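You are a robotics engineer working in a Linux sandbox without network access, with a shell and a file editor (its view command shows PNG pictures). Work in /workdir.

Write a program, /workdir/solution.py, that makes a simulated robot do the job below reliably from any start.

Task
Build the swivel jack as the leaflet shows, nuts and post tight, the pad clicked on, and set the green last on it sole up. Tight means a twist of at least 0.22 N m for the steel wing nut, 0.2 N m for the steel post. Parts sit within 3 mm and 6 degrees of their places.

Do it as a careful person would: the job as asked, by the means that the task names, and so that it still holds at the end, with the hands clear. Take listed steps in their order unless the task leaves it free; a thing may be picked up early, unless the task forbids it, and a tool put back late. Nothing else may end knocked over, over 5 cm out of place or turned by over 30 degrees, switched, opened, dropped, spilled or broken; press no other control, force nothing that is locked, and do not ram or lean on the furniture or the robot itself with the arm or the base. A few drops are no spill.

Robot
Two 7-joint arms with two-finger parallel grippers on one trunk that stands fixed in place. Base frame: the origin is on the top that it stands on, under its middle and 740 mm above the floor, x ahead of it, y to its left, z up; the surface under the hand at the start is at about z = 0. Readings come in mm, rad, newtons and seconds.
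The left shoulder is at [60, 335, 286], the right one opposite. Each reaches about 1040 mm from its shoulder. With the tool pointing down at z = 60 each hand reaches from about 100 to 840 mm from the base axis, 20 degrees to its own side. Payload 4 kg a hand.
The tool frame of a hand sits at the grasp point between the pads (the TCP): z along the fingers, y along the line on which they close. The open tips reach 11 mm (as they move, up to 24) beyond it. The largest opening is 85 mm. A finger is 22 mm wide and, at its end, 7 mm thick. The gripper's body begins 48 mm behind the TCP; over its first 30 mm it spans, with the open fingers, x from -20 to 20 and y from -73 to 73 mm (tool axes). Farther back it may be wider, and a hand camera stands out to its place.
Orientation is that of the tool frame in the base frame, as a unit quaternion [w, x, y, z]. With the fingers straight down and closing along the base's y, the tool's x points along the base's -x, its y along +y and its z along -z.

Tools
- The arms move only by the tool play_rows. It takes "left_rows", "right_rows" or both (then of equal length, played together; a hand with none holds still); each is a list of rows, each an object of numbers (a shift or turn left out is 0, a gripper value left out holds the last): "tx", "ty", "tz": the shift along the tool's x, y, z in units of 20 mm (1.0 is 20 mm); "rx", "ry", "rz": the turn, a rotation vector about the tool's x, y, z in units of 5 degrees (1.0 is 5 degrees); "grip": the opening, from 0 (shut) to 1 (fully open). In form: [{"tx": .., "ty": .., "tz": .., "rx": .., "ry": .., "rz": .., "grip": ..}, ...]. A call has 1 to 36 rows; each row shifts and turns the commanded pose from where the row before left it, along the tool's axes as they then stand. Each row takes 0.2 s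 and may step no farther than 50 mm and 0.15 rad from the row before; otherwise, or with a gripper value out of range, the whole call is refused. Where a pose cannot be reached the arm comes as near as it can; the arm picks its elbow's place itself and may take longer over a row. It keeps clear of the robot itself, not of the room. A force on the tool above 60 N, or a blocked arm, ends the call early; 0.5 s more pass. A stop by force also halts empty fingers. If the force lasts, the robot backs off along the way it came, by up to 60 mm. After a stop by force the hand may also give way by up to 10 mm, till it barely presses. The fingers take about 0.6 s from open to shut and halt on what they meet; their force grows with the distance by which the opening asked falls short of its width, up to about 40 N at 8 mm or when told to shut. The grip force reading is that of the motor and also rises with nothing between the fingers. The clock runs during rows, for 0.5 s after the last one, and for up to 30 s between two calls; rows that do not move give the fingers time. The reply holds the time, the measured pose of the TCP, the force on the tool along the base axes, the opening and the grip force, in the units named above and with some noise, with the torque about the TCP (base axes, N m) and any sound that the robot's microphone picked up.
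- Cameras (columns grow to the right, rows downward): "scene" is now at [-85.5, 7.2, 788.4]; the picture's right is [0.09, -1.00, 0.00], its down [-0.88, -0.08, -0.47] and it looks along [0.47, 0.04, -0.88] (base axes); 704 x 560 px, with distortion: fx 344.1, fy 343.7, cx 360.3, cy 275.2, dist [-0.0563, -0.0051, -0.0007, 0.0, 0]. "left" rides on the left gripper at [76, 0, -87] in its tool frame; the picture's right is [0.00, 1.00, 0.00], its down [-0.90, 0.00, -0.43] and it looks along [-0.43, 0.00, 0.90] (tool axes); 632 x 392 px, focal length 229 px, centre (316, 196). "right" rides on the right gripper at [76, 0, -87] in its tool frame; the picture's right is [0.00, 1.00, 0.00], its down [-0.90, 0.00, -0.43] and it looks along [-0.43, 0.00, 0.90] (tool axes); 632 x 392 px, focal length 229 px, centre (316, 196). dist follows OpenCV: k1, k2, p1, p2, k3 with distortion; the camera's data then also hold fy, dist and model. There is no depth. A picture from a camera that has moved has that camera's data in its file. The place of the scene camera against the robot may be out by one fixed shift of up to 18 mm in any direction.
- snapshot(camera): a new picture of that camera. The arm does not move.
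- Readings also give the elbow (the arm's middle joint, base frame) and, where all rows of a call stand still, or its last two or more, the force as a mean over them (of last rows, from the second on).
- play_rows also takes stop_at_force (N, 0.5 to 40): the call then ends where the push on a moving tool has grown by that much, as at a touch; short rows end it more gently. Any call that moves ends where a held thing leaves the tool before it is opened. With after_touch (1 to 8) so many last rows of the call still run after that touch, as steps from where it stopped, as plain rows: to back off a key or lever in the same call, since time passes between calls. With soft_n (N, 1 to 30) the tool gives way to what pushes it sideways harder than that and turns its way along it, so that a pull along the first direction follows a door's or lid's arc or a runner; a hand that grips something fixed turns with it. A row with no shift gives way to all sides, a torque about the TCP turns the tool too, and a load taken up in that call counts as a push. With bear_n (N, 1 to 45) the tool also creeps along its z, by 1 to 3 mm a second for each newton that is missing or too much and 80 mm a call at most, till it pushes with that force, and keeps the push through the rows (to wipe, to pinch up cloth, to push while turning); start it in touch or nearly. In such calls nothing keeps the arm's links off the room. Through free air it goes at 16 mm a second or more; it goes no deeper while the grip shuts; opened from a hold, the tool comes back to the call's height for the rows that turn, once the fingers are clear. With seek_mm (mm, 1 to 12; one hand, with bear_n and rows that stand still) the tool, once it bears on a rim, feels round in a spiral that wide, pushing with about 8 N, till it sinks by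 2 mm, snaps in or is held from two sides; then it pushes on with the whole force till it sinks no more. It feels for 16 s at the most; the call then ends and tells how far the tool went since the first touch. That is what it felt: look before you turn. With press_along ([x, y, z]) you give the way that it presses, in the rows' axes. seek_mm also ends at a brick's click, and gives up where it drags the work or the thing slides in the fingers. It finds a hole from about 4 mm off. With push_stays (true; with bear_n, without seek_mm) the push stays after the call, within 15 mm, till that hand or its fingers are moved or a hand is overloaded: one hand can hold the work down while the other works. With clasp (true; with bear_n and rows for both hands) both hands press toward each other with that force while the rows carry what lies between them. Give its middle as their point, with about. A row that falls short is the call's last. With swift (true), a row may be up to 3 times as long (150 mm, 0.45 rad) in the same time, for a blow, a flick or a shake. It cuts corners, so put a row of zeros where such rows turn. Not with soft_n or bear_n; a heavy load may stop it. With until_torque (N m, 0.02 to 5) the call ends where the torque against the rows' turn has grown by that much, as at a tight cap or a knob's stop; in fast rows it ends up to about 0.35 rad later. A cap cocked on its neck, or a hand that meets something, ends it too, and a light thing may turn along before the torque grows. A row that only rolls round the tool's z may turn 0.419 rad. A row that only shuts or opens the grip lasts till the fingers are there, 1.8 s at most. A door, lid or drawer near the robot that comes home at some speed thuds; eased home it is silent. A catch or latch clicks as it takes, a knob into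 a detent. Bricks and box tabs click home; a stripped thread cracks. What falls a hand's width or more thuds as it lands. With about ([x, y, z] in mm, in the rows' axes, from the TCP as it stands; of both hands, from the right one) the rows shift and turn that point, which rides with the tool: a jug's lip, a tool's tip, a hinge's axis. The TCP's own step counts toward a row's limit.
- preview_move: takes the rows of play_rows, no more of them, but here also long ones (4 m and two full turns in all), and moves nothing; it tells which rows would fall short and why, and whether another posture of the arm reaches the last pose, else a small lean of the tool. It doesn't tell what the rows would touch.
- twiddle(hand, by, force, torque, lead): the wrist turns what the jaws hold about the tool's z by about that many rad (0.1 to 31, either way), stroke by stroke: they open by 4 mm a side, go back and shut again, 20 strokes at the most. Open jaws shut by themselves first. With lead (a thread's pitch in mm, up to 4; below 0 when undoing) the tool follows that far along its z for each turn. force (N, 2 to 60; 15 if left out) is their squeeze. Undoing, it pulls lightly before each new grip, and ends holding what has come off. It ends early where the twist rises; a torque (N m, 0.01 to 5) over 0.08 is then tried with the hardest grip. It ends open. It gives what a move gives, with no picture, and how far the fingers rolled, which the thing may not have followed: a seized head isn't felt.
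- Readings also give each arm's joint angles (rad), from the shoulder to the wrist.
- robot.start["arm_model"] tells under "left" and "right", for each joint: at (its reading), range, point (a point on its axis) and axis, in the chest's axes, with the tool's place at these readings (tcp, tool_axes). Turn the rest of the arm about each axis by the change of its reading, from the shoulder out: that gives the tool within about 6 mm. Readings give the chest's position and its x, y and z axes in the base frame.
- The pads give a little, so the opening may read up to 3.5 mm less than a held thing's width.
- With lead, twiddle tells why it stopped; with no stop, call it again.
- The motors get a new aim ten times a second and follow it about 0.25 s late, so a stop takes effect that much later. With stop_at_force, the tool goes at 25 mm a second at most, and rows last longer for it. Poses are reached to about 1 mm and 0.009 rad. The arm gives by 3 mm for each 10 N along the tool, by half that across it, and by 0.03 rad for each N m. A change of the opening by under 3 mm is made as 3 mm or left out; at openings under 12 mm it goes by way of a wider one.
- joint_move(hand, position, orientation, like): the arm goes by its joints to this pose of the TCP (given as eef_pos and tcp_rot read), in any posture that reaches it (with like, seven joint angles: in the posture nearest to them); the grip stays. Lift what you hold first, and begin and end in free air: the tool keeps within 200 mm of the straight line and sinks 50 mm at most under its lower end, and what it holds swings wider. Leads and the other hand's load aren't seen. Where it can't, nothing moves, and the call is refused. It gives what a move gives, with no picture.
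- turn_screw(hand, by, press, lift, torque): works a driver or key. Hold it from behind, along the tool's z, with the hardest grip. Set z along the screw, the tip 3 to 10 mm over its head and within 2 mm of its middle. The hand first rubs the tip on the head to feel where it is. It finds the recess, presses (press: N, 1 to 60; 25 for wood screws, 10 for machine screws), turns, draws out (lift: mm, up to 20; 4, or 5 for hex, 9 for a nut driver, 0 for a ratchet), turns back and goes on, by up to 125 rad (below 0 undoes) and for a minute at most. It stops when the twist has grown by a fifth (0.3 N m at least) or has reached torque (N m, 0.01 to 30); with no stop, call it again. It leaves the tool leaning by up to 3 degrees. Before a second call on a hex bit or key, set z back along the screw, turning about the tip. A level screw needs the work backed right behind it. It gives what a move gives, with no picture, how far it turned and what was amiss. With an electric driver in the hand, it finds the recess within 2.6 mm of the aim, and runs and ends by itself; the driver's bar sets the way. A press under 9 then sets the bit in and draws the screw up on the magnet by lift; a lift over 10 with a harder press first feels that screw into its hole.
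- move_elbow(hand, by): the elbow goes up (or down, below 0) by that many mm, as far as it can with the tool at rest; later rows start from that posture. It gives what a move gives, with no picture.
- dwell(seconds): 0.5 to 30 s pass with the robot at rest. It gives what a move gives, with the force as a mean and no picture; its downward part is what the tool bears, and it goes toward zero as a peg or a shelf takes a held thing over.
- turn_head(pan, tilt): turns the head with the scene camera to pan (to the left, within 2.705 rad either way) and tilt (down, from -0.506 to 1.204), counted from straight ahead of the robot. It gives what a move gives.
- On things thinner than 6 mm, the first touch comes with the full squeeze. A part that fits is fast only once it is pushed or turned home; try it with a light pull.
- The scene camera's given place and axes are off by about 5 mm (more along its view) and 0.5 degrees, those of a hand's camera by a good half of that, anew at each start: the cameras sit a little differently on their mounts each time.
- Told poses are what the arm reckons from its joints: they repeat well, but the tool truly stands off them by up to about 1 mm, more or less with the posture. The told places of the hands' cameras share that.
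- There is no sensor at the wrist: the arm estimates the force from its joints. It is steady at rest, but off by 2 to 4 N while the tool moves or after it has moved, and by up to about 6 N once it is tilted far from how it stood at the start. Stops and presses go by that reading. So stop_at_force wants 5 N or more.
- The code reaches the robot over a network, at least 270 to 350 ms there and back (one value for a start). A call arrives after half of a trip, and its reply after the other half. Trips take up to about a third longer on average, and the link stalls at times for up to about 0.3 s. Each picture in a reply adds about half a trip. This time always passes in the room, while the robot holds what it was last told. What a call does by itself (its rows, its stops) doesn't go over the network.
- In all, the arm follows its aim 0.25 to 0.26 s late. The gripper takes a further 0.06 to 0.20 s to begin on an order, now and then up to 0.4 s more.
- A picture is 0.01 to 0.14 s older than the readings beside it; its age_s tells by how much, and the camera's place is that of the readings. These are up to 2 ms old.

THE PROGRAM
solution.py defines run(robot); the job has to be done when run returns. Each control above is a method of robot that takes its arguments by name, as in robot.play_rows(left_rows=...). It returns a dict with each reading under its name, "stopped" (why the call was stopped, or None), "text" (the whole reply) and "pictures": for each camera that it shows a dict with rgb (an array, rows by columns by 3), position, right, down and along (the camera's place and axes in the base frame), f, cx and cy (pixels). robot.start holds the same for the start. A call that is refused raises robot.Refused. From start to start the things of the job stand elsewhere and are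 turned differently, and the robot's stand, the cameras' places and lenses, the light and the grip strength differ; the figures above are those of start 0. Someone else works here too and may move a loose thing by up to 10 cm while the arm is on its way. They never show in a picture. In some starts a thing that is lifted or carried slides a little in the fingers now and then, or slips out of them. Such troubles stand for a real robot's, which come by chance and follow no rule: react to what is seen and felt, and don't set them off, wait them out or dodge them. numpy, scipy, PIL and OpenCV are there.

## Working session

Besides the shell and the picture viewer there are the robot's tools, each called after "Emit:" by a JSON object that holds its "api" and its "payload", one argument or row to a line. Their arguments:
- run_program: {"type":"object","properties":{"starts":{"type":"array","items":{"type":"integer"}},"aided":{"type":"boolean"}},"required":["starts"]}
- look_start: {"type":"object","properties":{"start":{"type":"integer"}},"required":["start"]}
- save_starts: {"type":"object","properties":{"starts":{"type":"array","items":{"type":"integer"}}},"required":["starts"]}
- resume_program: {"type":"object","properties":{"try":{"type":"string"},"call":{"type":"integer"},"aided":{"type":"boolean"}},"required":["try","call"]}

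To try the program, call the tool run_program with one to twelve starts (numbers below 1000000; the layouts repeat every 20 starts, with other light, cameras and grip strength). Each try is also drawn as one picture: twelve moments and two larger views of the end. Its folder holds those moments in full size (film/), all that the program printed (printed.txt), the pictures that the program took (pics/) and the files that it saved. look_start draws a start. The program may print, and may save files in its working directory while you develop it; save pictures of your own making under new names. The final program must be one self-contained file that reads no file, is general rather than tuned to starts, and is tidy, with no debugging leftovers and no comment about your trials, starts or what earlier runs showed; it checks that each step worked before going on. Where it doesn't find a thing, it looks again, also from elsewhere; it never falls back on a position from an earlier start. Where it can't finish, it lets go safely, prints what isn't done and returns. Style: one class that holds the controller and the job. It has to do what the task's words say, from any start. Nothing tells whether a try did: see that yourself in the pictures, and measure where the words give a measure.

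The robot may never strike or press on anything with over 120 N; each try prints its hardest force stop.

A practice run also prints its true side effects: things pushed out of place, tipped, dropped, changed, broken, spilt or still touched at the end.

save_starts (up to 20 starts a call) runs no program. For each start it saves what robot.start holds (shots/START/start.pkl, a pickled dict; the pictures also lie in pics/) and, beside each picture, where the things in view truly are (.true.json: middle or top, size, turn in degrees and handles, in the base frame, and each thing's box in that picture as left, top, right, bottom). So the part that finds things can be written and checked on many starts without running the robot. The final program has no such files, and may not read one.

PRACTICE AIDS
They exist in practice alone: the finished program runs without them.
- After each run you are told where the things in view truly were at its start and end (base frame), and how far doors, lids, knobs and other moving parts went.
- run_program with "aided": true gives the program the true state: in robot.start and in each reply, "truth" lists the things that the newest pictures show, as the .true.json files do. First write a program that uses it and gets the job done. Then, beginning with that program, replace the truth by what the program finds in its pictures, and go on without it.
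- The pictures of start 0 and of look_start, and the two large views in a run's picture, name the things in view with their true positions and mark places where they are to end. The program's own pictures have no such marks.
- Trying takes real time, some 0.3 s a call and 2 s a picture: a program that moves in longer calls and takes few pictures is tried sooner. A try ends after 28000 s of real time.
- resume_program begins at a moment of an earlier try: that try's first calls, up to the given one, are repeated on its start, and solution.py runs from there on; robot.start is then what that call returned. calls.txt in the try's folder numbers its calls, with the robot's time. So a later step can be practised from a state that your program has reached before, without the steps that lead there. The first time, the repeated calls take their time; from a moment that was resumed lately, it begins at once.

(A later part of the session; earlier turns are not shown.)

Emit:
{"api": "run_program", "payload": {
  "starts": [0,1,2,6,3,5,8,4]
}}

```text
start 0: the program ran to its end; ended at 402 s after 182 calls; force stops 0; side effects: none; picture: runs/013_start0/film.png
truly, at the start (base frame, mm): spindle foot middle [253.0, 258.0, 40.0], turned -90.0 degrees; steel washer middle [223.0, 435.0, 22.0], turned -90.0 degrees; steel washer middle [273.0, 435.0, 22.0], turned -90.0 degrees; index block middle [284.0, 389.0, 25.0], turned 85.0 degrees; brass bearing ring middle [174.0, -301.0, 16.0], turned -48.0 degrees; swivel arm middle [398.0, 169.0, 63.0], turned 105.0 degrees; black collar middle [276.0, -253.0, 16.0], turned 170.0 degrees; brass last pin middle [438.0, -127.0, 33.0], turned -90.0 degrees; red index pin middle [484.0, -180.0, 26.0], turned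 165.0 degrees; long toe sleeve middle [491.0, -234.0, 29.0], turned 31.0 degrees; yellow spacer middle [233.0, -118.0, 17.0], turned -162.0 degrees; yellow spacer middle [334.0, -100.0, 17.0], turned -7.0 degrees; toe saddle middle [447.0, -74.0, 23.0], turned -14.0 degrees; green last middle [441.0, 410.0, 66.0], turned 121.0 degrees; steel wing nut middle [184.0, -101.0, 21.0], turned 176.0 degrees; steel wing nut middle [342.0, -334.0, 21.0], turned -126.0 degrees
truly, at the end (base frame, mm): spindle foot middle [261.0, 130.0, 52.0], turned -93.0 degrees; steel washer middle [299.0, 128.0, 36.0], turned -62.0 degrees; steel washer middle [314.0, 127.0, 39.0], turned -150.0 degrees; index block middle [284.0, 387.0, 25.0], turned 86.0 degrees; brass bearing ring middle [174.0, -301.0, 16.0], turned -48.0 degrees; swivel arm middle [398.0, 169.0, 63.0], turned 105.0 degrees; black collar middle [276.0, -253.0, 16.0], turned 170.0 degrees; brass last pin middle [438.0, -127.0, 33.0], turned -90.0 degrees; red index pin middle [484.0, -180.0, 26.0], turned 165.0 degrees; long toe sleeve middle [491.0, -234.0, 29.0], turned 31.0 degrees; yellow spacer middle [233.0, -118.0, 17.0], turned -162.0 degrees; yellow spacer middle [334.0, -100.0, 17.0], turned -7.0 degrees; toe saddle middle [447.0, -74.0, 23.0], turned -14.0 degrees; green last middle [441.0, 410.0, 66.0], turned 121.0 degrees; steel wing nut middle [135.0, -112.0, 8.0], turned 55.0 degrees; steel wing nut middle [314.0, 127.0, 53.0], turned 150.0 degrees

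start 1: the program ran to its end; ended at 380 s after 336 calls; force stops 1, the hardest at 139 N; side effects: none; picture: runs/013_start1/film.png
truly, at the start (base frame, mm): spindle foot middle [253.0, 408.0, 40.0], turned -90.0 degrees; steel washer middle [223.0, 585.0, 22.0], turned -90.0 degrees; steel washer middle [273.0, 585.0, 22.0], turned -90.0 degrees; index block middle [191.0, 535.0, 25.0], turned 109.0 degrees; brass bearing ring middle [189.0, -191.0, 16.0], turned 155.0 degrees; swivel arm middle [415.0, 213.0, 63.0], turned 93.0 degrees; black collar middle [171.0, -39.0, 16.0], turned -178.0 degrees; brass last pin middle [438.0, 23.0, 33.0], turned -90.0 degrees; red index pin middle [384.0, -153.0, 21.0], turned 61.0 degrees; long toe sleeve middle [404.0, -23.0, 41.0], turned 28.0 degrees; yellow spacer middle [253.0, -52.0, 17.0], turned -32.0 degrees; yellow spacer middle [20.0, 110.0, 5.0], turned -37.0 degrees; toe saddle middle [416.0, -83.0, 23.0], turned 39.0 degrees; green last middle [469.0, 516.0, 66.0], turned -14.0 degrees; steel wing nut middle [288.0, -167.0, 21.0], turned 27.0 degrees; steel wing nut middle [309.0, -3.0, 21.0], turned -1.0 degrees
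truly, at the end (base frame, mm): spindle foot middle [251.0, 283.0, 52.0], turned -90.0 degrees; steel washer middle [223.0, 585.0, 22.0], turned -90.0 degrees; index block middle [191.0, 535.0, 25.0], turned 109.0 degrees; brass bearing ring middle [189.0, -191.0, 16.0], turned 155.0 degrees; swivel arm middle [415.0, 213.0, 63.0], turned 93.0 degrees; black collar middle [171.0, -39.0, 16.0], turned -178.0 degrees; brass last pin middle [438.0, 23.0, 33.0], turned -90.0 degrees; red index pin middle [383.0, -155.0, 21.0], turned 61.0 degrees; long toe sleeve middle [404.0, -23.0, 41.0], turned 28.0 degrees; yellow spacer middle [253.0, -52.0, 17.0], turned -32.0 degrees; toe saddle middle [416.0, -83.0, 23.0], turned 39.0 degrees; green last middle [469.0, 516.0, 66.0], turned -14.0 degrees; steel wing nut middle [286.0, -169.0, 20.0], turned 27.0 degrees; steel post middle [256.0, 17.0, 26.0], turned -29.0 degrees; rubber toe pad middle [436.0, -143.0, 18.0], turned -174.0 degrees; jack bed middle [251.0, 213.0, 30.0], turned -90.0 degrees

start 2: the program ran to its end; ended at 838 s after 839 calls; force stops 0; side effects: none; picture: runs/013_start2/film.png
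truly, at the start (base frame, mm): spindle foot middle [303.0, 308.0, 40.0], turned -90.0 degrees; steel washer middle [273.0, 485.0, 22.0], turned -90.0 degrees; steel washer middle [323.0, 485.0, 22.0], turned -90.0 degrees; index block middle [353.0, 411.0, 25.0], turned 78.0 degrees; brass bearing ring middle [140.0, -190.0, 4.0], turned 14.0 degrees; swivel arm middle [414.0, 97.0, 63.0], turned -88.0 degrees; black collar middle [366.0, -189.0, 16.0], turned 121.0 degrees; brass last pin middle [488.0, -77.0, 33.0], turned -90.0 degrees; red index pin middle [492.0, -191.0, 21.0], turned -62.0 degrees; long toe sleeve middle [481.0, -36.0, 41.0], turned 68.0 degrees; yellow spacer middle [167.0, 37.0, 5.0], turned -38.0 degrees; yellow spacer middle [211.0, -114.0, 12.0], turned -67.0 degrees; toe saddle middle [432.0, -296.0, 23.0], turned -80.0 degrees; green last middle [459.0, 377.0, 66.0], turned -90.0 degrees; steel wing nut middle [326.0, -71.0, 20.0], turned 73.0 degrees; steel wing nut middle [283.0, -163.0, 20.0], turned 56.0 degrees
truly, at the end (base frame, mm): spindle foot middle [281.0, 191.0, 52.0], turned -67.0 degrees; steel washer middle [273.0, 485.0, 22.0], turned -90.0 degrees; steel washer middle [330.0, 213.0, 36.0], turned -81.0 degrees; index block middle [353.0, 411.0, 25.0], turned 78.0 degrees; brass bearing ring middle [140.0, -190.0, 4.0], turned 14.0 degrees; swivel arm middle [432.0, 102.0, 63.0], turned -83.0 degrees; black collar middle [366.0, -189.0, 16.0], turned 121.0 degrees; brass last pin middle [488.0, -77.0, 33.0], turned -90.0 degrees; red index pin middle [492.0, -191.0, 21.0], turned -62.0 degrees; long toe sleeve middle [481.0, -36.0, 41.0], turned 68.0 degrees; yellow spacer middle [167.0, 37.0, 5.0], turned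 -38.0 degrees; yellow spacer middle [210.0, -114.0, 12.0], turned -66.0 degrees; toe saddle middle [432.0, -296.0, 23.0], turned -80.0 degrees; green last middle [459.0, 377.0, 66.0], turned -90.0 degrees; steel wing nut middle [330.0, 213.0, 53.0], turned -15.0 degrees; steel wing nut middle [411.0, -141.0, 23.0], turned 150.0 degrees

start 6: the program ran to its end; ended at 364 s after 170 calls; force stops 0; side effects: none; picture: runs/013_start6/film.png
truly, at the start (base frame, mm): spindle foot middle [303.0, 308.0, 40.0], turned -90.0 degrees; steel washer middle [273.0, 485.0, 22.0], turned -90.0 degrees; steel washer middle [323.0, 485.0, 22.0], turned -90.0 degrees; index block middle [452.0, 281.0, 25.0], turned -102.0 degrees; brass bearing ring middle [119.0, -194.0, 4.0], turned 24.0 degrees; swivel arm middle [428.0, 133.0, 63.0], turned -99.0 degrees; black collar middle [334.0, -95.0, 16.0], turned 118.0 degrees; brass last pin middle [488.0, -77.0, 33.0], turned -90.0 degrees; red index pin middle [461.0, -268.0, 21.0], turned 82.0 degrees; long toe sleeve middle [419.0, -166.0, 41.0], turned -69.0 degrees; yellow spacer middle [273.0, -94.0, 17.0], turned 101.0 degrees; yellow spacer middle [107.0, 37.0, 5.0], turned 67.0 degrees; toe saddle middle [436.0, -87.0, 23.0], turned -27.0 degrees; green last middle [518.0, 468.0, 66.0], turned 81.0 degrees; steel wing nut middle [200.0, 21.0, 9.0], turned -45.0 degrees; steel wing nut middle [339.0, -274.0, 21.0], turned -58.0 degrees
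truly, at the end (base frame, mm): spindle foot middle [300.0, 182.0, 52.0], turned -90.0 degrees; steel washer middle [273.0, 485.0, 22.0], turned -90.0 degrees; steel washer middle [354.0, 183.0, 36.0], turned -7.0 degrees; index block middle [452.0, 281.0, 25.0], turned -102.0 degrees; brass bearing ring middle [119.0, -194.0, 4.0], turned 24.0 degrees; swivel arm middle [428.0, 133.0, 63.0], turned -99.0 degrees; black collar middle [334.0, -95.0, 16.0], turned 118.0 degrees; brass last pin middle [488.0, -77.0, 33.0], turned -90.0 degrees; red index pin middle [461.0, -270.0, 21.0], turned 82.0 degrees; long toe sleeve middle [419.0, -166.0, 41.0], turned -69.0 degrees; yellow spacer middle [273.0, -94.0, 17.0], turned 101.0 degrees; yellow spacer middle [107.0, 37.0, 5.0], turned 67.0 degrees; toe saddle middle [436.0, -87.0, 23.0], turned -27.0 degrees; green last middle [518.0, 468.0, 66.0], turned 81.0 degrees; steel wing nut middle [200.0, 21.0, 9.0], turned -45.0 degrees; steel wing nut middle [476.0, 15.0, 21.0], turned -66.0 degrees

start 3: the program ran to its end; ended at 528 s after 454 calls; force stops 0; side effects: none; picture: runs/013_start3/film.png
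truly, at the start (base frame, mm): spindle foot middle [303.0, 308.0, 40.0], turned -90.0 degrees; steel washer middle [273.0, 485.0, 22.0], turned -90.0 degrees; steel washer middle [323.0, 485.0, 22.0], turned -90.0 degrees; index block middle [203.0, 499.0, 22.0], turned -42.0 degrees; brass bearing ring middle [125.0, -200.0, 4.0], turned -74.0 degrees; swivel arm middle [433.0, 155.0, 63.0], turned 77.0 degrees; black collar middle [384.0, -256.0, 16.0], turned 90.0 degrees; brass last pin middle [488.0, -77.0, 33.0], turned -90.0 degrees; red index pin middle [519.0, -160.0, 21.0], turned 169.0 degrees; long toe sleeve middle [472.0, -351.0, 10.0], turned 176.0 degrees; yellow spacer middle [387.0, -183.0, 17.0], turned 138.0 degrees; yellow spacer middle [112.0, 39.0, 5.0], turned -146.0 degrees; toe saddle middle [502.0, -245.0, 23.0], turned -29.0 degrees; green last middle [502.0, 475.0, 66.0], turned -54.0 degrees; steel wing nut middle [230.0, -98.0, 21.0], turned 16.0 degrees; steel wing nut middle [238.0, -157.0, 21.0], turned 98.0 degrees
truly, at the end (base frame, mm): spindle foot middle [374.0, 316.0, 40.0], turned -95.0 degrees; steel washer middle [273.0, 484.0, 22.0], turned -90.0 degrees; steel washer middle [323.0, 484.0, 22.0], turned -90.0 degrees; index block middle [203.0, 499.0, 22.0], turned -42.0 degrees; brass bearing ring middle [125.0, -200.0, 4.0], turned -74.0 degrees; swivel arm middle [432.0, 155.0, 63.0], turned 77.0 degrees; black collar middle [384.0, -257.0, 16.0], turned 90.0 degrees; red index pin middle [517.0, -160.0, 21.0], turned 169.0 degrees; long toe sleeve middle [472.0, -351.0, 10.0], turned 176.0 degrees; yellow spacer middle [387.0, -184.0, 17.0], turned 138.0 degrees; yellow spacer middle [112.0, 39.0, 5.0], turned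 -146.0 degrees; toe saddle middle [502.0, -246.0, 23.0], turned -29.0 degrees; green last middle [502.0, 474.0, 66.0], turned -54.0 degrees; steel wing nut middle [227.0, -100.0, 20.0], turned 16.0 degrees; steel wing nut middle [237.0, -155.0, 20.0], turned 98.0 degrees; steel post middle [374.0, 316.0, 74.0], turned -49.0 degrees
thing, plan = self.fetch(name, place, near)
                  ~~~~~~~~~~^^^^^^^^^^^^^^^^^^^
  File "solution.py", line 1468, in fetch
    thing = self.loose(name, near)
  File "solution.py", line 1043, in loose
    raise RuntimeError(f"the {name} was not found")
RuntimeError: the post was not found

start 5: the program ran to its end; ended at 644 s after 484 calls; force stops 0; side effects: none; picture: runs/013_start5/film.png
truly, at the start (base frame, mm): spindle foot middle [253.0, 358.0, 40.0], turned -90.0 degrees; steel washer middle [273.0, 535.0, 22.0], turned -90.0 degrees; index block middle [202.0, 483.0, 25.0], turned -77.0 degrees; brass bearing ring middle [223.0, -224.0, 16.0], turned -76.0 degrees; swivel arm middle [412.0, 219.0, 63.0], turned -71.0 degrees; black collar middle [128.0, -82.0, 4.0], turned -153.0 degrees; brass last pin middle [438.0, -27.0, 33.0], turned -90.0 degrees; red index pin middle [395.0, 27.0, 21.0], turned 122.0 degrees; long toe sleeve middle [407.0, 80.0, 41.0], turned -92.0 degrees; yellow spacer middle [292.0, -224.0, 17.0], turned -34.0 degrees; yellow spacer middle [251.0, -4.0, 17.0], turned 40.0 degrees; toe saddle middle [441.0, -272.0, 16.0], turned -171.0 degrees; green last middle [406.0, 499.0, 66.0], turned 100.0 degrees; steel wing nut middle [132.0, 22.0, 9.0], turned 178.0 degrees; steel wing nut middle [206.0, -60.0, 21.0], turned 149.0 degrees; steel post middle [117.0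, 73.0, 14.0], turned 159.0 degrees
truly, at the end (base frame, mm): spindle foot middle [250.0, 233.0, 52.0], turned -90.0 degrees; steel washer middle [223.0, 535.0, 22.0], turned -90.0 degrees; steel washer middle [273.0, 535.0, 22.0], turned -90.0 degrees; index block middle [202.0, 483.0, 25.0], turned -77.0 degrees; brass bearing ring middle [223.0, -224.0, 16.0], turned -76.0 degrees; swivel arm middle [412.0, 219.0, 63.0], turned -71.0 degrees; black collar middle [128.0, -82.0, 4.0], turned -153.0 degrees; brass last pin middle [250.0, 233.0, 110.0], turned -89.0 degrees; red index pin middle [394.0, 28.0, 21.0], turned 122.0 degrees; long toe sleeve middle [407.0, 80.0, 41.0], turned -92.0 degrees; yellow spacer middle [292.0, -224.0, 17.0], turned -34.0 degrees; yellow spacer middle [251.0, -4.0, 17.0], turned 40.0 degrees; toe saddle middle [440.0, -272.0, 16.0], turned -170.0 degrees; green last middle [409.0, 500.0, 66.0], turned 90.0 degrees; steel wing nut middle [132.0, 22.0, 9.0], turned 178.0 degrees; steel wing nut middle [203.0, -59.0, 20.0], turned 149.0 degrees

start 8: the program ran to its end; ended at 345 s after 165 calls; force stops 0; side effects: none; picture: runs/013_start8/film.png
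truly, at the start (base frame, mm): spindle foot middle [253.0, 308.0, 40.0], turned -90.0 degrees; steel washer middle [273.0, 485.0, 22.0], turned -90.0 degrees; index block middle [176.0, 440.0, 25.0], turned 102.0 degrees; brass bearing ring middle [15.0, -203.0, 4.0], turned 137.0 degrees; swivel arm middle [420.0, 179.0, 63.0], turned 116.0 degrees; black collar middle [158.0, -75.0, 11.0], turned -78.0 degrees; brass last pin middle [438.0, -77.0, 33.0], turned -90.0 degrees; red index pin middle [371.0, 24.0, 21.0], turned -78.0 degrees; long toe sleeve middle [420.0, -290.0, 41.0], turned -41.0 degrees; yellow spacer middle [254.0, -301.0, 17.0], turned -91.0 degrees; yellow spacer middle [294.0, -176.0, 17.0], turned 151.0 degrees; toe saddle middle [473.0, -221.0, 23.0], turned 16.0 degrees; green last middle [453.0, 507.0, 66.0], turned 62.0 degrees; steel wing nut middle [123.0, -11.0, 9.0], turned 61.0 degrees; steel wing nut middle [185.0, -150.0, 21.0], turned -175.0 degrees; steel post middle [304.0, -57.0, 26.0], turned 77.0 degrees
truly, at the end (base frame, mm): spindle foot middle [251.0, 183.0, 52.0], turned -90.0 degrees; steel washer middle [223.0, 485.0, 22.0], turned -90.0 degrees; steel washer middle [273.0, 485.0, 22.0], turned -90.0 degrees; index block middle [251.0, 95.0, 37.0], turned 90.0 degrees; brass bearing ring middle [250.0, 183.0, 46.0], turned 134.0 degrees; swivel arm middle [251.0, 116.0, 101.0], turned -90.0 degrees; black collar middle [250.0, 183.0, 68.0], turned -76.0 degrees; brass last pin middle [438.0, -77.0, 33.0], turned -90.0 degrees; red index pin middle [251.0, 95.0, 60.0], turned -50.0 degrees; long toe sleeve middle [420.0, -290.0, 41.0], turned -41.0 degrees; yellow spacer middle [254.0, -301.0, 17.0], turned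 -91.0 degrees; yellow spacer middle [294.0, -176.0, 17.0], turned 151.0 degrees; toe saddle middle [473.0, -221.0, 23.0], turned 16.0 degrees; green last middle [453.0, 507.0, 66.0], turned 62.0 degrees; steel wing nut middle [123.0, -11.0, 9.0], turned 61.0 degrees; steel wing nut middle [182.0, -151.0, 20.0], turned -175.0 degrees

start 4: the program ran to its end; ended at 525 s after 299 calls; force stops 0; side effects: none; picture: runs/013_start4/film.png
truly, at the start (base frame, mm): spindle foot middle [253.0, 358.0, 40.0], turned -90.0 degrees; steel washer middle [273.0, 535.0, 22.0], turned -90.0 degrees; index block middle [185.0, 457.0, 25.0], turned 72.0 degrees; brass bearing ring middle [73.0, -210.0, 4.0], turned -42.0 degrees; swivel arm middle [416.0, 91.0, 63.0], turned 121.0 degrees; black collar middle [273.0, -222.0, 16.0], turned -90.0 degrees; brass last pin middle [438.0, -27.0, 33.0], turned -90.0 degrees; red index pin middle [483.0, -160.0, 15.0], turned 86.0 degrees; long toe sleeve middle [530.0, -80.0, 10.0], turned -91.0 degrees; yellow spacer middle [130.0, -112.0, 5.0], turned 125.0 degrees; yellow spacer middle [157.0, -28.0, 11.0], turned -140.0 degrees; toe saddle middle [348.0, -81.0, 23.0], turned -138.0 degrees; green last middle [409.0, 427.0, 66.0], turned -90.0 degrees; steel wing nut middle [228.0, -29.0, 20.0], turned -39.0 degrees; steel wing nut middle [274.0, -86.0, 20.0], turned 166.0 degrees; steel post middle [338.0, -144.0, 26.0], turned 89.0 degrees
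truly, at the end (base frame, mm): spindle foot middle [251.0, 233.0, 52.0], turned -90.0 degrees; steel washer middle [273.0, 535.0, 22.0], turned -90.0 degrees; index block middle [251.0, 145.0, 37.0], turned -90.0 degrees; brass bearing ring middle [251.0, 233.0, 46.0], turned -58.0 degrees; swivel arm middle [251.0, 159.0, 105.0], turned -90.0 degrees; black collar middle [273.0, -222.0, 16.0], turned -90.0 degrees; brass last pin middle [438.0, -27.0, 33.0], turned -90.0 degrees; red index pin middle [483.0, -160.0, 15.0], turned 85.0 degrees; long toe sleeve middle [251.0, 88.0, 87.0], turned -66.0 degrees; toe saddle middle [251.0, 80.0, 146.0], turned -139.0 degrees; green last middle [409.0, 428.0, 66.0], turned -90.0 degrees; steel wing nut middle [228.0, -29.0, 20.0], turned -39.0 degrees; steel wing nut middle [274.0, -86.0, 20.0], turned 166.0 degrees; steel post middle [338.0, -144.0, 26.0], turned 89.0 degrees; rubber toe pad middle [254.0, 122.0, 68.0], turned -175.0 degrees; far heel margin middle [342.0, -723.0, 186.0], turned to 74.5 degrees (shut 0.0, open 80.0)
truly, parts that move: far heel margin turns from 0 (shut) to 80 (open) degrees: 74.5 at the start, 74.5 to 74.5 on the way, 74.5 at the end
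 thing, plan = self.fetch(name, place, near)
                  ~~~~~~~~~~^^^^^^^^^^^^^^^^^^^
  File "solution.py", line 1468, in fetch
    thing = self.loose(name, near)
  File "solution.py", line 1043, in loose
    raise RuntimeError(f"the {name} was not found")
RuntimeError: the pad was not found
```

```bash
cd /workdir; cat dev/lg.sh; sed -n '22,75p' runs/013_start1/log.txt | cut -c1-330
```

```text
#!/bin/bash
# lg.sh run_start from to [width] : log lines between two call numbers
awk -v a=$2 -v b=$3 '/^#[0-9]+ /{n=substr($1,2)+0} n>=a && n<=b' /workdir/runs/$1/log.txt | sed -E 's/ (left|right)_rows=/ \1/; s/ q\[[^]]*\]//; s/, /,/g; s/  +/ /g; s/ g(0\.[0-9])//' | cut -c1-${4:-200}
#33 t53 c0  left_rows=14 p[244.7, 146.5, 153.0] F[0.0, -1.7, 1.2] M[0.19, 0.18, -0.07] w85.0 g0.1 q[1.0, 0.3, -0.1, 2.1, 0.3, 1.0, -2.7] 
#34 c0 pic10
    spot  -> None <last [470.6 517.2  12.   -0.    0.  -12.4] s0.28> <swivel arm [418.6 147.3  11.9  -0.   -0.   92.6] s0.39> <spindle foot [253.2 408.9  12.   -0.   -0.   89.8] s0.38> <saddle [416.  -82.   12.1   0.   -0.   -1.7] s0.23> <pad [ 436.1 -141.7   12.    -0.    -0.     0.8] s0.47> <index pin [ 359.8 -142.7   21.1   1
    survey  -> None 
===== survey  done at call 34 t 53.4
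#36 t68 c0  left_rows=16 p[254.6, 409.3, 100.9] F[0.4, -1.5, 1.0] M[0.36, 0.02, 0.04] w85.0 g0.1 q[-0.7, 0.4, -0.5, 2.4, 0.3, 0.7, -0.1] 
#37 c0 pic11
    confirm <spindle foot [254.5 408.5  12.    0.   -0.   89.6] s0.36> . -> True by [ 1.3 -0.5 -0.1]
    approach <spindle foot [254.5 408.5  12.    0.   -0.   89.6] s0.36> . -> <plan left c1.7 at[256.5 408.5  36.5] lean12 slant12 open70> 
#39 t72 c0  left_rows=14 stop_at_force=9 p[256.1, 408.5, 36.0] F[-0.3, -0.4, 3.1] M[0.06, -0.17, 0.04] w70.6 g0.0 q[-0.6, 0.6, -0.3, 2.4, 0.6, 0.5, -0.3] 
#40 t74 c0  left_rows=1 p[256.2, 408.3, 36.2] F[0.1, -0.6, 3.7] M[0.0, 0.19, 0.07] w51.9 g42.7 q[-0.6, 0.6, -0.3, 2.4, 0.6, 0.5, -0.3] 
#41 t75 c0  left_rows=3 p[256.3, 408.3, 75.7] F[-2.3, -0.2, -3.4] M[0.06, -0.26, 0.11] w51.9 g42.7 q[-0.7, 0.4, -0.5, 2.4, 0.4, 0.6, -0.2] 
    take <spindle foot [254.5 408.5  12.    0.   -0.   89.6] s0.36> <plan left c1.7 at[256.5 408.5  36.5] lean12 slant12 open70> -> True 
#43 t77 c0  left_rows=3 p[252.1, 282.7, 111.2] F[0.5, -1.1, -3.4] M[0.07, 0.12, 0.01] w51.9 g42.5 q[-0.3, 0.3, -0.6, 2.4, 0.2, 0.7, -0.5] 
#44 c0 pic12
    regard left . -> None moved [ 0.5 -0.9  0.6] turn [-0.   0.7 -0.1] sup 0.40
    refit  -> None bed [ 0.4 -0.1 -0.2] yaw-0.02 sup0.36
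    aim left . [251.5 283.3  22.   -0.    0.   89.8] -> [ 253.4  282.3   46.5 -178.8    0.4   19.8] 
#45 t79 c0  left_rows=4 p[252.9, 282.4, 74.7] F[-1.4, -0.1, -4.0] M[0.08, -0.24, 0.13] w51.9 g43.3 q[-0.3, 0.5, -0.6, 2.4, 0.3, 0.6, -0.6] 
#46 t82 c0  left_rows=11 stop_at_force=9 p[253.9, 282.8, 48.2] F[-1.1, 0.7, 0.4] M[-0.21, -0.22, 0.34] w51.9 g42.6 q[-0.2, 0.5, -0.5, 2.4, 0.4, 0.5, -0.6] stopped in row 11 (left hand): FORCE
    lower left [ 253.4  282.3   46.5 -178.8    0.4   19.8] 26 -0.70 9 -> 1.68 
    slide_in left . [ 253.4  282.3   46.5 -178.8    0.4   19.8] -> True 
#47 t84 c0  left_rows=1 p[254.0, 282.8, 48.2] F[-1.3, 1.1, 2.1] M[-0.27, -0.15, 0.36] w61.6 g0.0 q[-0.2, 0.5, -0.5, 2.4, 0.4, 0.5, -0.6] 
#48 t86 c0  left_rows=4 p[253.5, 282.5, 119.1] F[-0.7, -1.4, -2.6] M[0.3, 0.02, -0.19] w61.6 g0.0 q[-0.4, 0.3, -0.6, 2.3, 0.2, 0.8, -0.4] 
#49 c0 pic13
    refit  -> None bed [-0.1 -0.3 -0.1] yaw-0.03 sup0.40 spindle foot [-1.2 -0.6 -1.7] yaw-0.25 sup0.34
    seated <spindle foot [251.3 283.1  21.8  -0.    0.   89.6] s0.36> left [251.9 283.2  21.8  -0.   -0.   89.9] -> True 
    fit_part spindle foot . -> <spindle foot [251.3 283.1  21.8  -0.    0.   89.6] s0.36> 
===== fit_part spindle foot done at call 49 t 85.5
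#51 t93 c0  left_rows=26 p[254.4, 594.5, 119.5] F[-1.1, 0.5, 1.4] M[0.05, -0.23, 0.18] w85.0 g0.1 q[-0.7, 0.3, 0.3, 2.2, -0.2, 0.6, -2.3] 
#52 c0 pic14
    confirm <washer [222.7 584.9  20.    0.   -0.   -5.5] s0.34> . -> True by [-2.  -0.9 -0. ]
#54 t101 c0  left_rows=28 p[233.3, 591.1, 108.4] F[-2.2, -1.8, 2.7] M[0.6, -0.26, 0.25] w85.0 g0.0 q[-1.0, 0.9, -0.3, 1.5, 0.3, 1.6, 0.0] 
#55 c0 pic15
    confirm <washer [226.  586.6  20.    0.   -0.   -3.1] s0.47> . -> True by [3.3 1.8 0. ]
#57 t107 c0  left_rows=18 p[227.9, 586.3, 110.8] F[-1.6, -1.4, 0.8] M[0.14, -0.27, -0.01] w85.0 g0.0 q[-1.0, 0.5, -0.5, 2.2, 0.8, 0.9, 0.4] 
#58 c0 pic16
    confirm <washer [225.1 584.1  20.   -0.    0.    0.2] s0.30> . -> True by [-0.9 -2.5 -0. ]
    approach <washer [225.1 584.1  20.   -0.    0.    0.2] s0.30> . -> None 
    approach <washer [225.1 584.1  20.   -0.    0.    0.2] s0.30> . -> None 
#60 t113 c0  left_rows=6 p[277.1, 585.6, 110.5] F[-0.7, -1.0, 1.6] M[0.07, -0.01, 0.07] w85.0 g0.0 q[-0.9, 0.6, -0.4, 1.9, 0.5, 1.1, 0.2] 
#61 c0 pic17
    confirm <washer [275.6 585.2  20.    0.   -0.   -4.6] s0.43> . -> True by [ 0.8 -0.4 -0. ]
    spot  -> None <washer [226.  585.2  20.    0.   -0.   -3.5] s0.51>
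    approach <washer [275.6 585.2  20.    0.   -0.   -4.6] s0.43> . -> <plan left c2.8 at[277.6 585.2  45.5] lean24 slant24 open40> 
#63 t117 c0  left_rows=14 stop_at_force=9 p[276.5, 584.9, 45.5] F[-0.9, -2.1, 0.9] M[0.4, -0.05, 0.24] w40.2 g0.0 q[-0.9, 0.8, -0.4, 1.9, 0.6, 1.0, 0.1] 
#64 t119 c0  left_rows=1 p[276.8, 585.3, 45.8] F[-1.3, -2.6, 0.5] M[0.43, -0.06, 0.21] w21.8 g42.7 q[-0.9, 0.8, -0.4, 1.9, 0.6, 1.0, 0.1] 
#65 t120 c0  left_rows=3 p[276.5, 585.2, 85.5] F[-1.1, -1.5, -1.5] M[0.32, 0.08, 0.0] w21.8 g41.9 q[-0.9, 0.7, -0.4, 1.9, 0.5, 1.1, 0.2] 
    take <washer [275.6 585.2  20.    0.   -0.   -4.6] s0.43> <plan left c2.8 at[277.6 585.2  45.5] lean24 slant24 open40> -> True 
#67 t124 c0  left_rows=10 p[198.3, 282.9, 114.1] F[-1.0, -0.6, -0.4] M[0.14, -0.06, 0.15] w21.8 g42.8 q[-0.4, 0.4, -0.7, 2.4, 0.2, 0.8, -0.5] 
#68 c0 pic18
    regard left . -> None moved [-0.  -0.1  0. ] turn [ 0.   0.3 -0. ] sup 0.45
    refit  -> None bed [ 0.8 -0.7  0. ] yaw-0.30 sup0.54
    aim left . [198.8 283.2  31.8  -0.   -0.   -0.2] -> [ 201.1  282.7   57.3 -175.9    0.6   37.9] 
```

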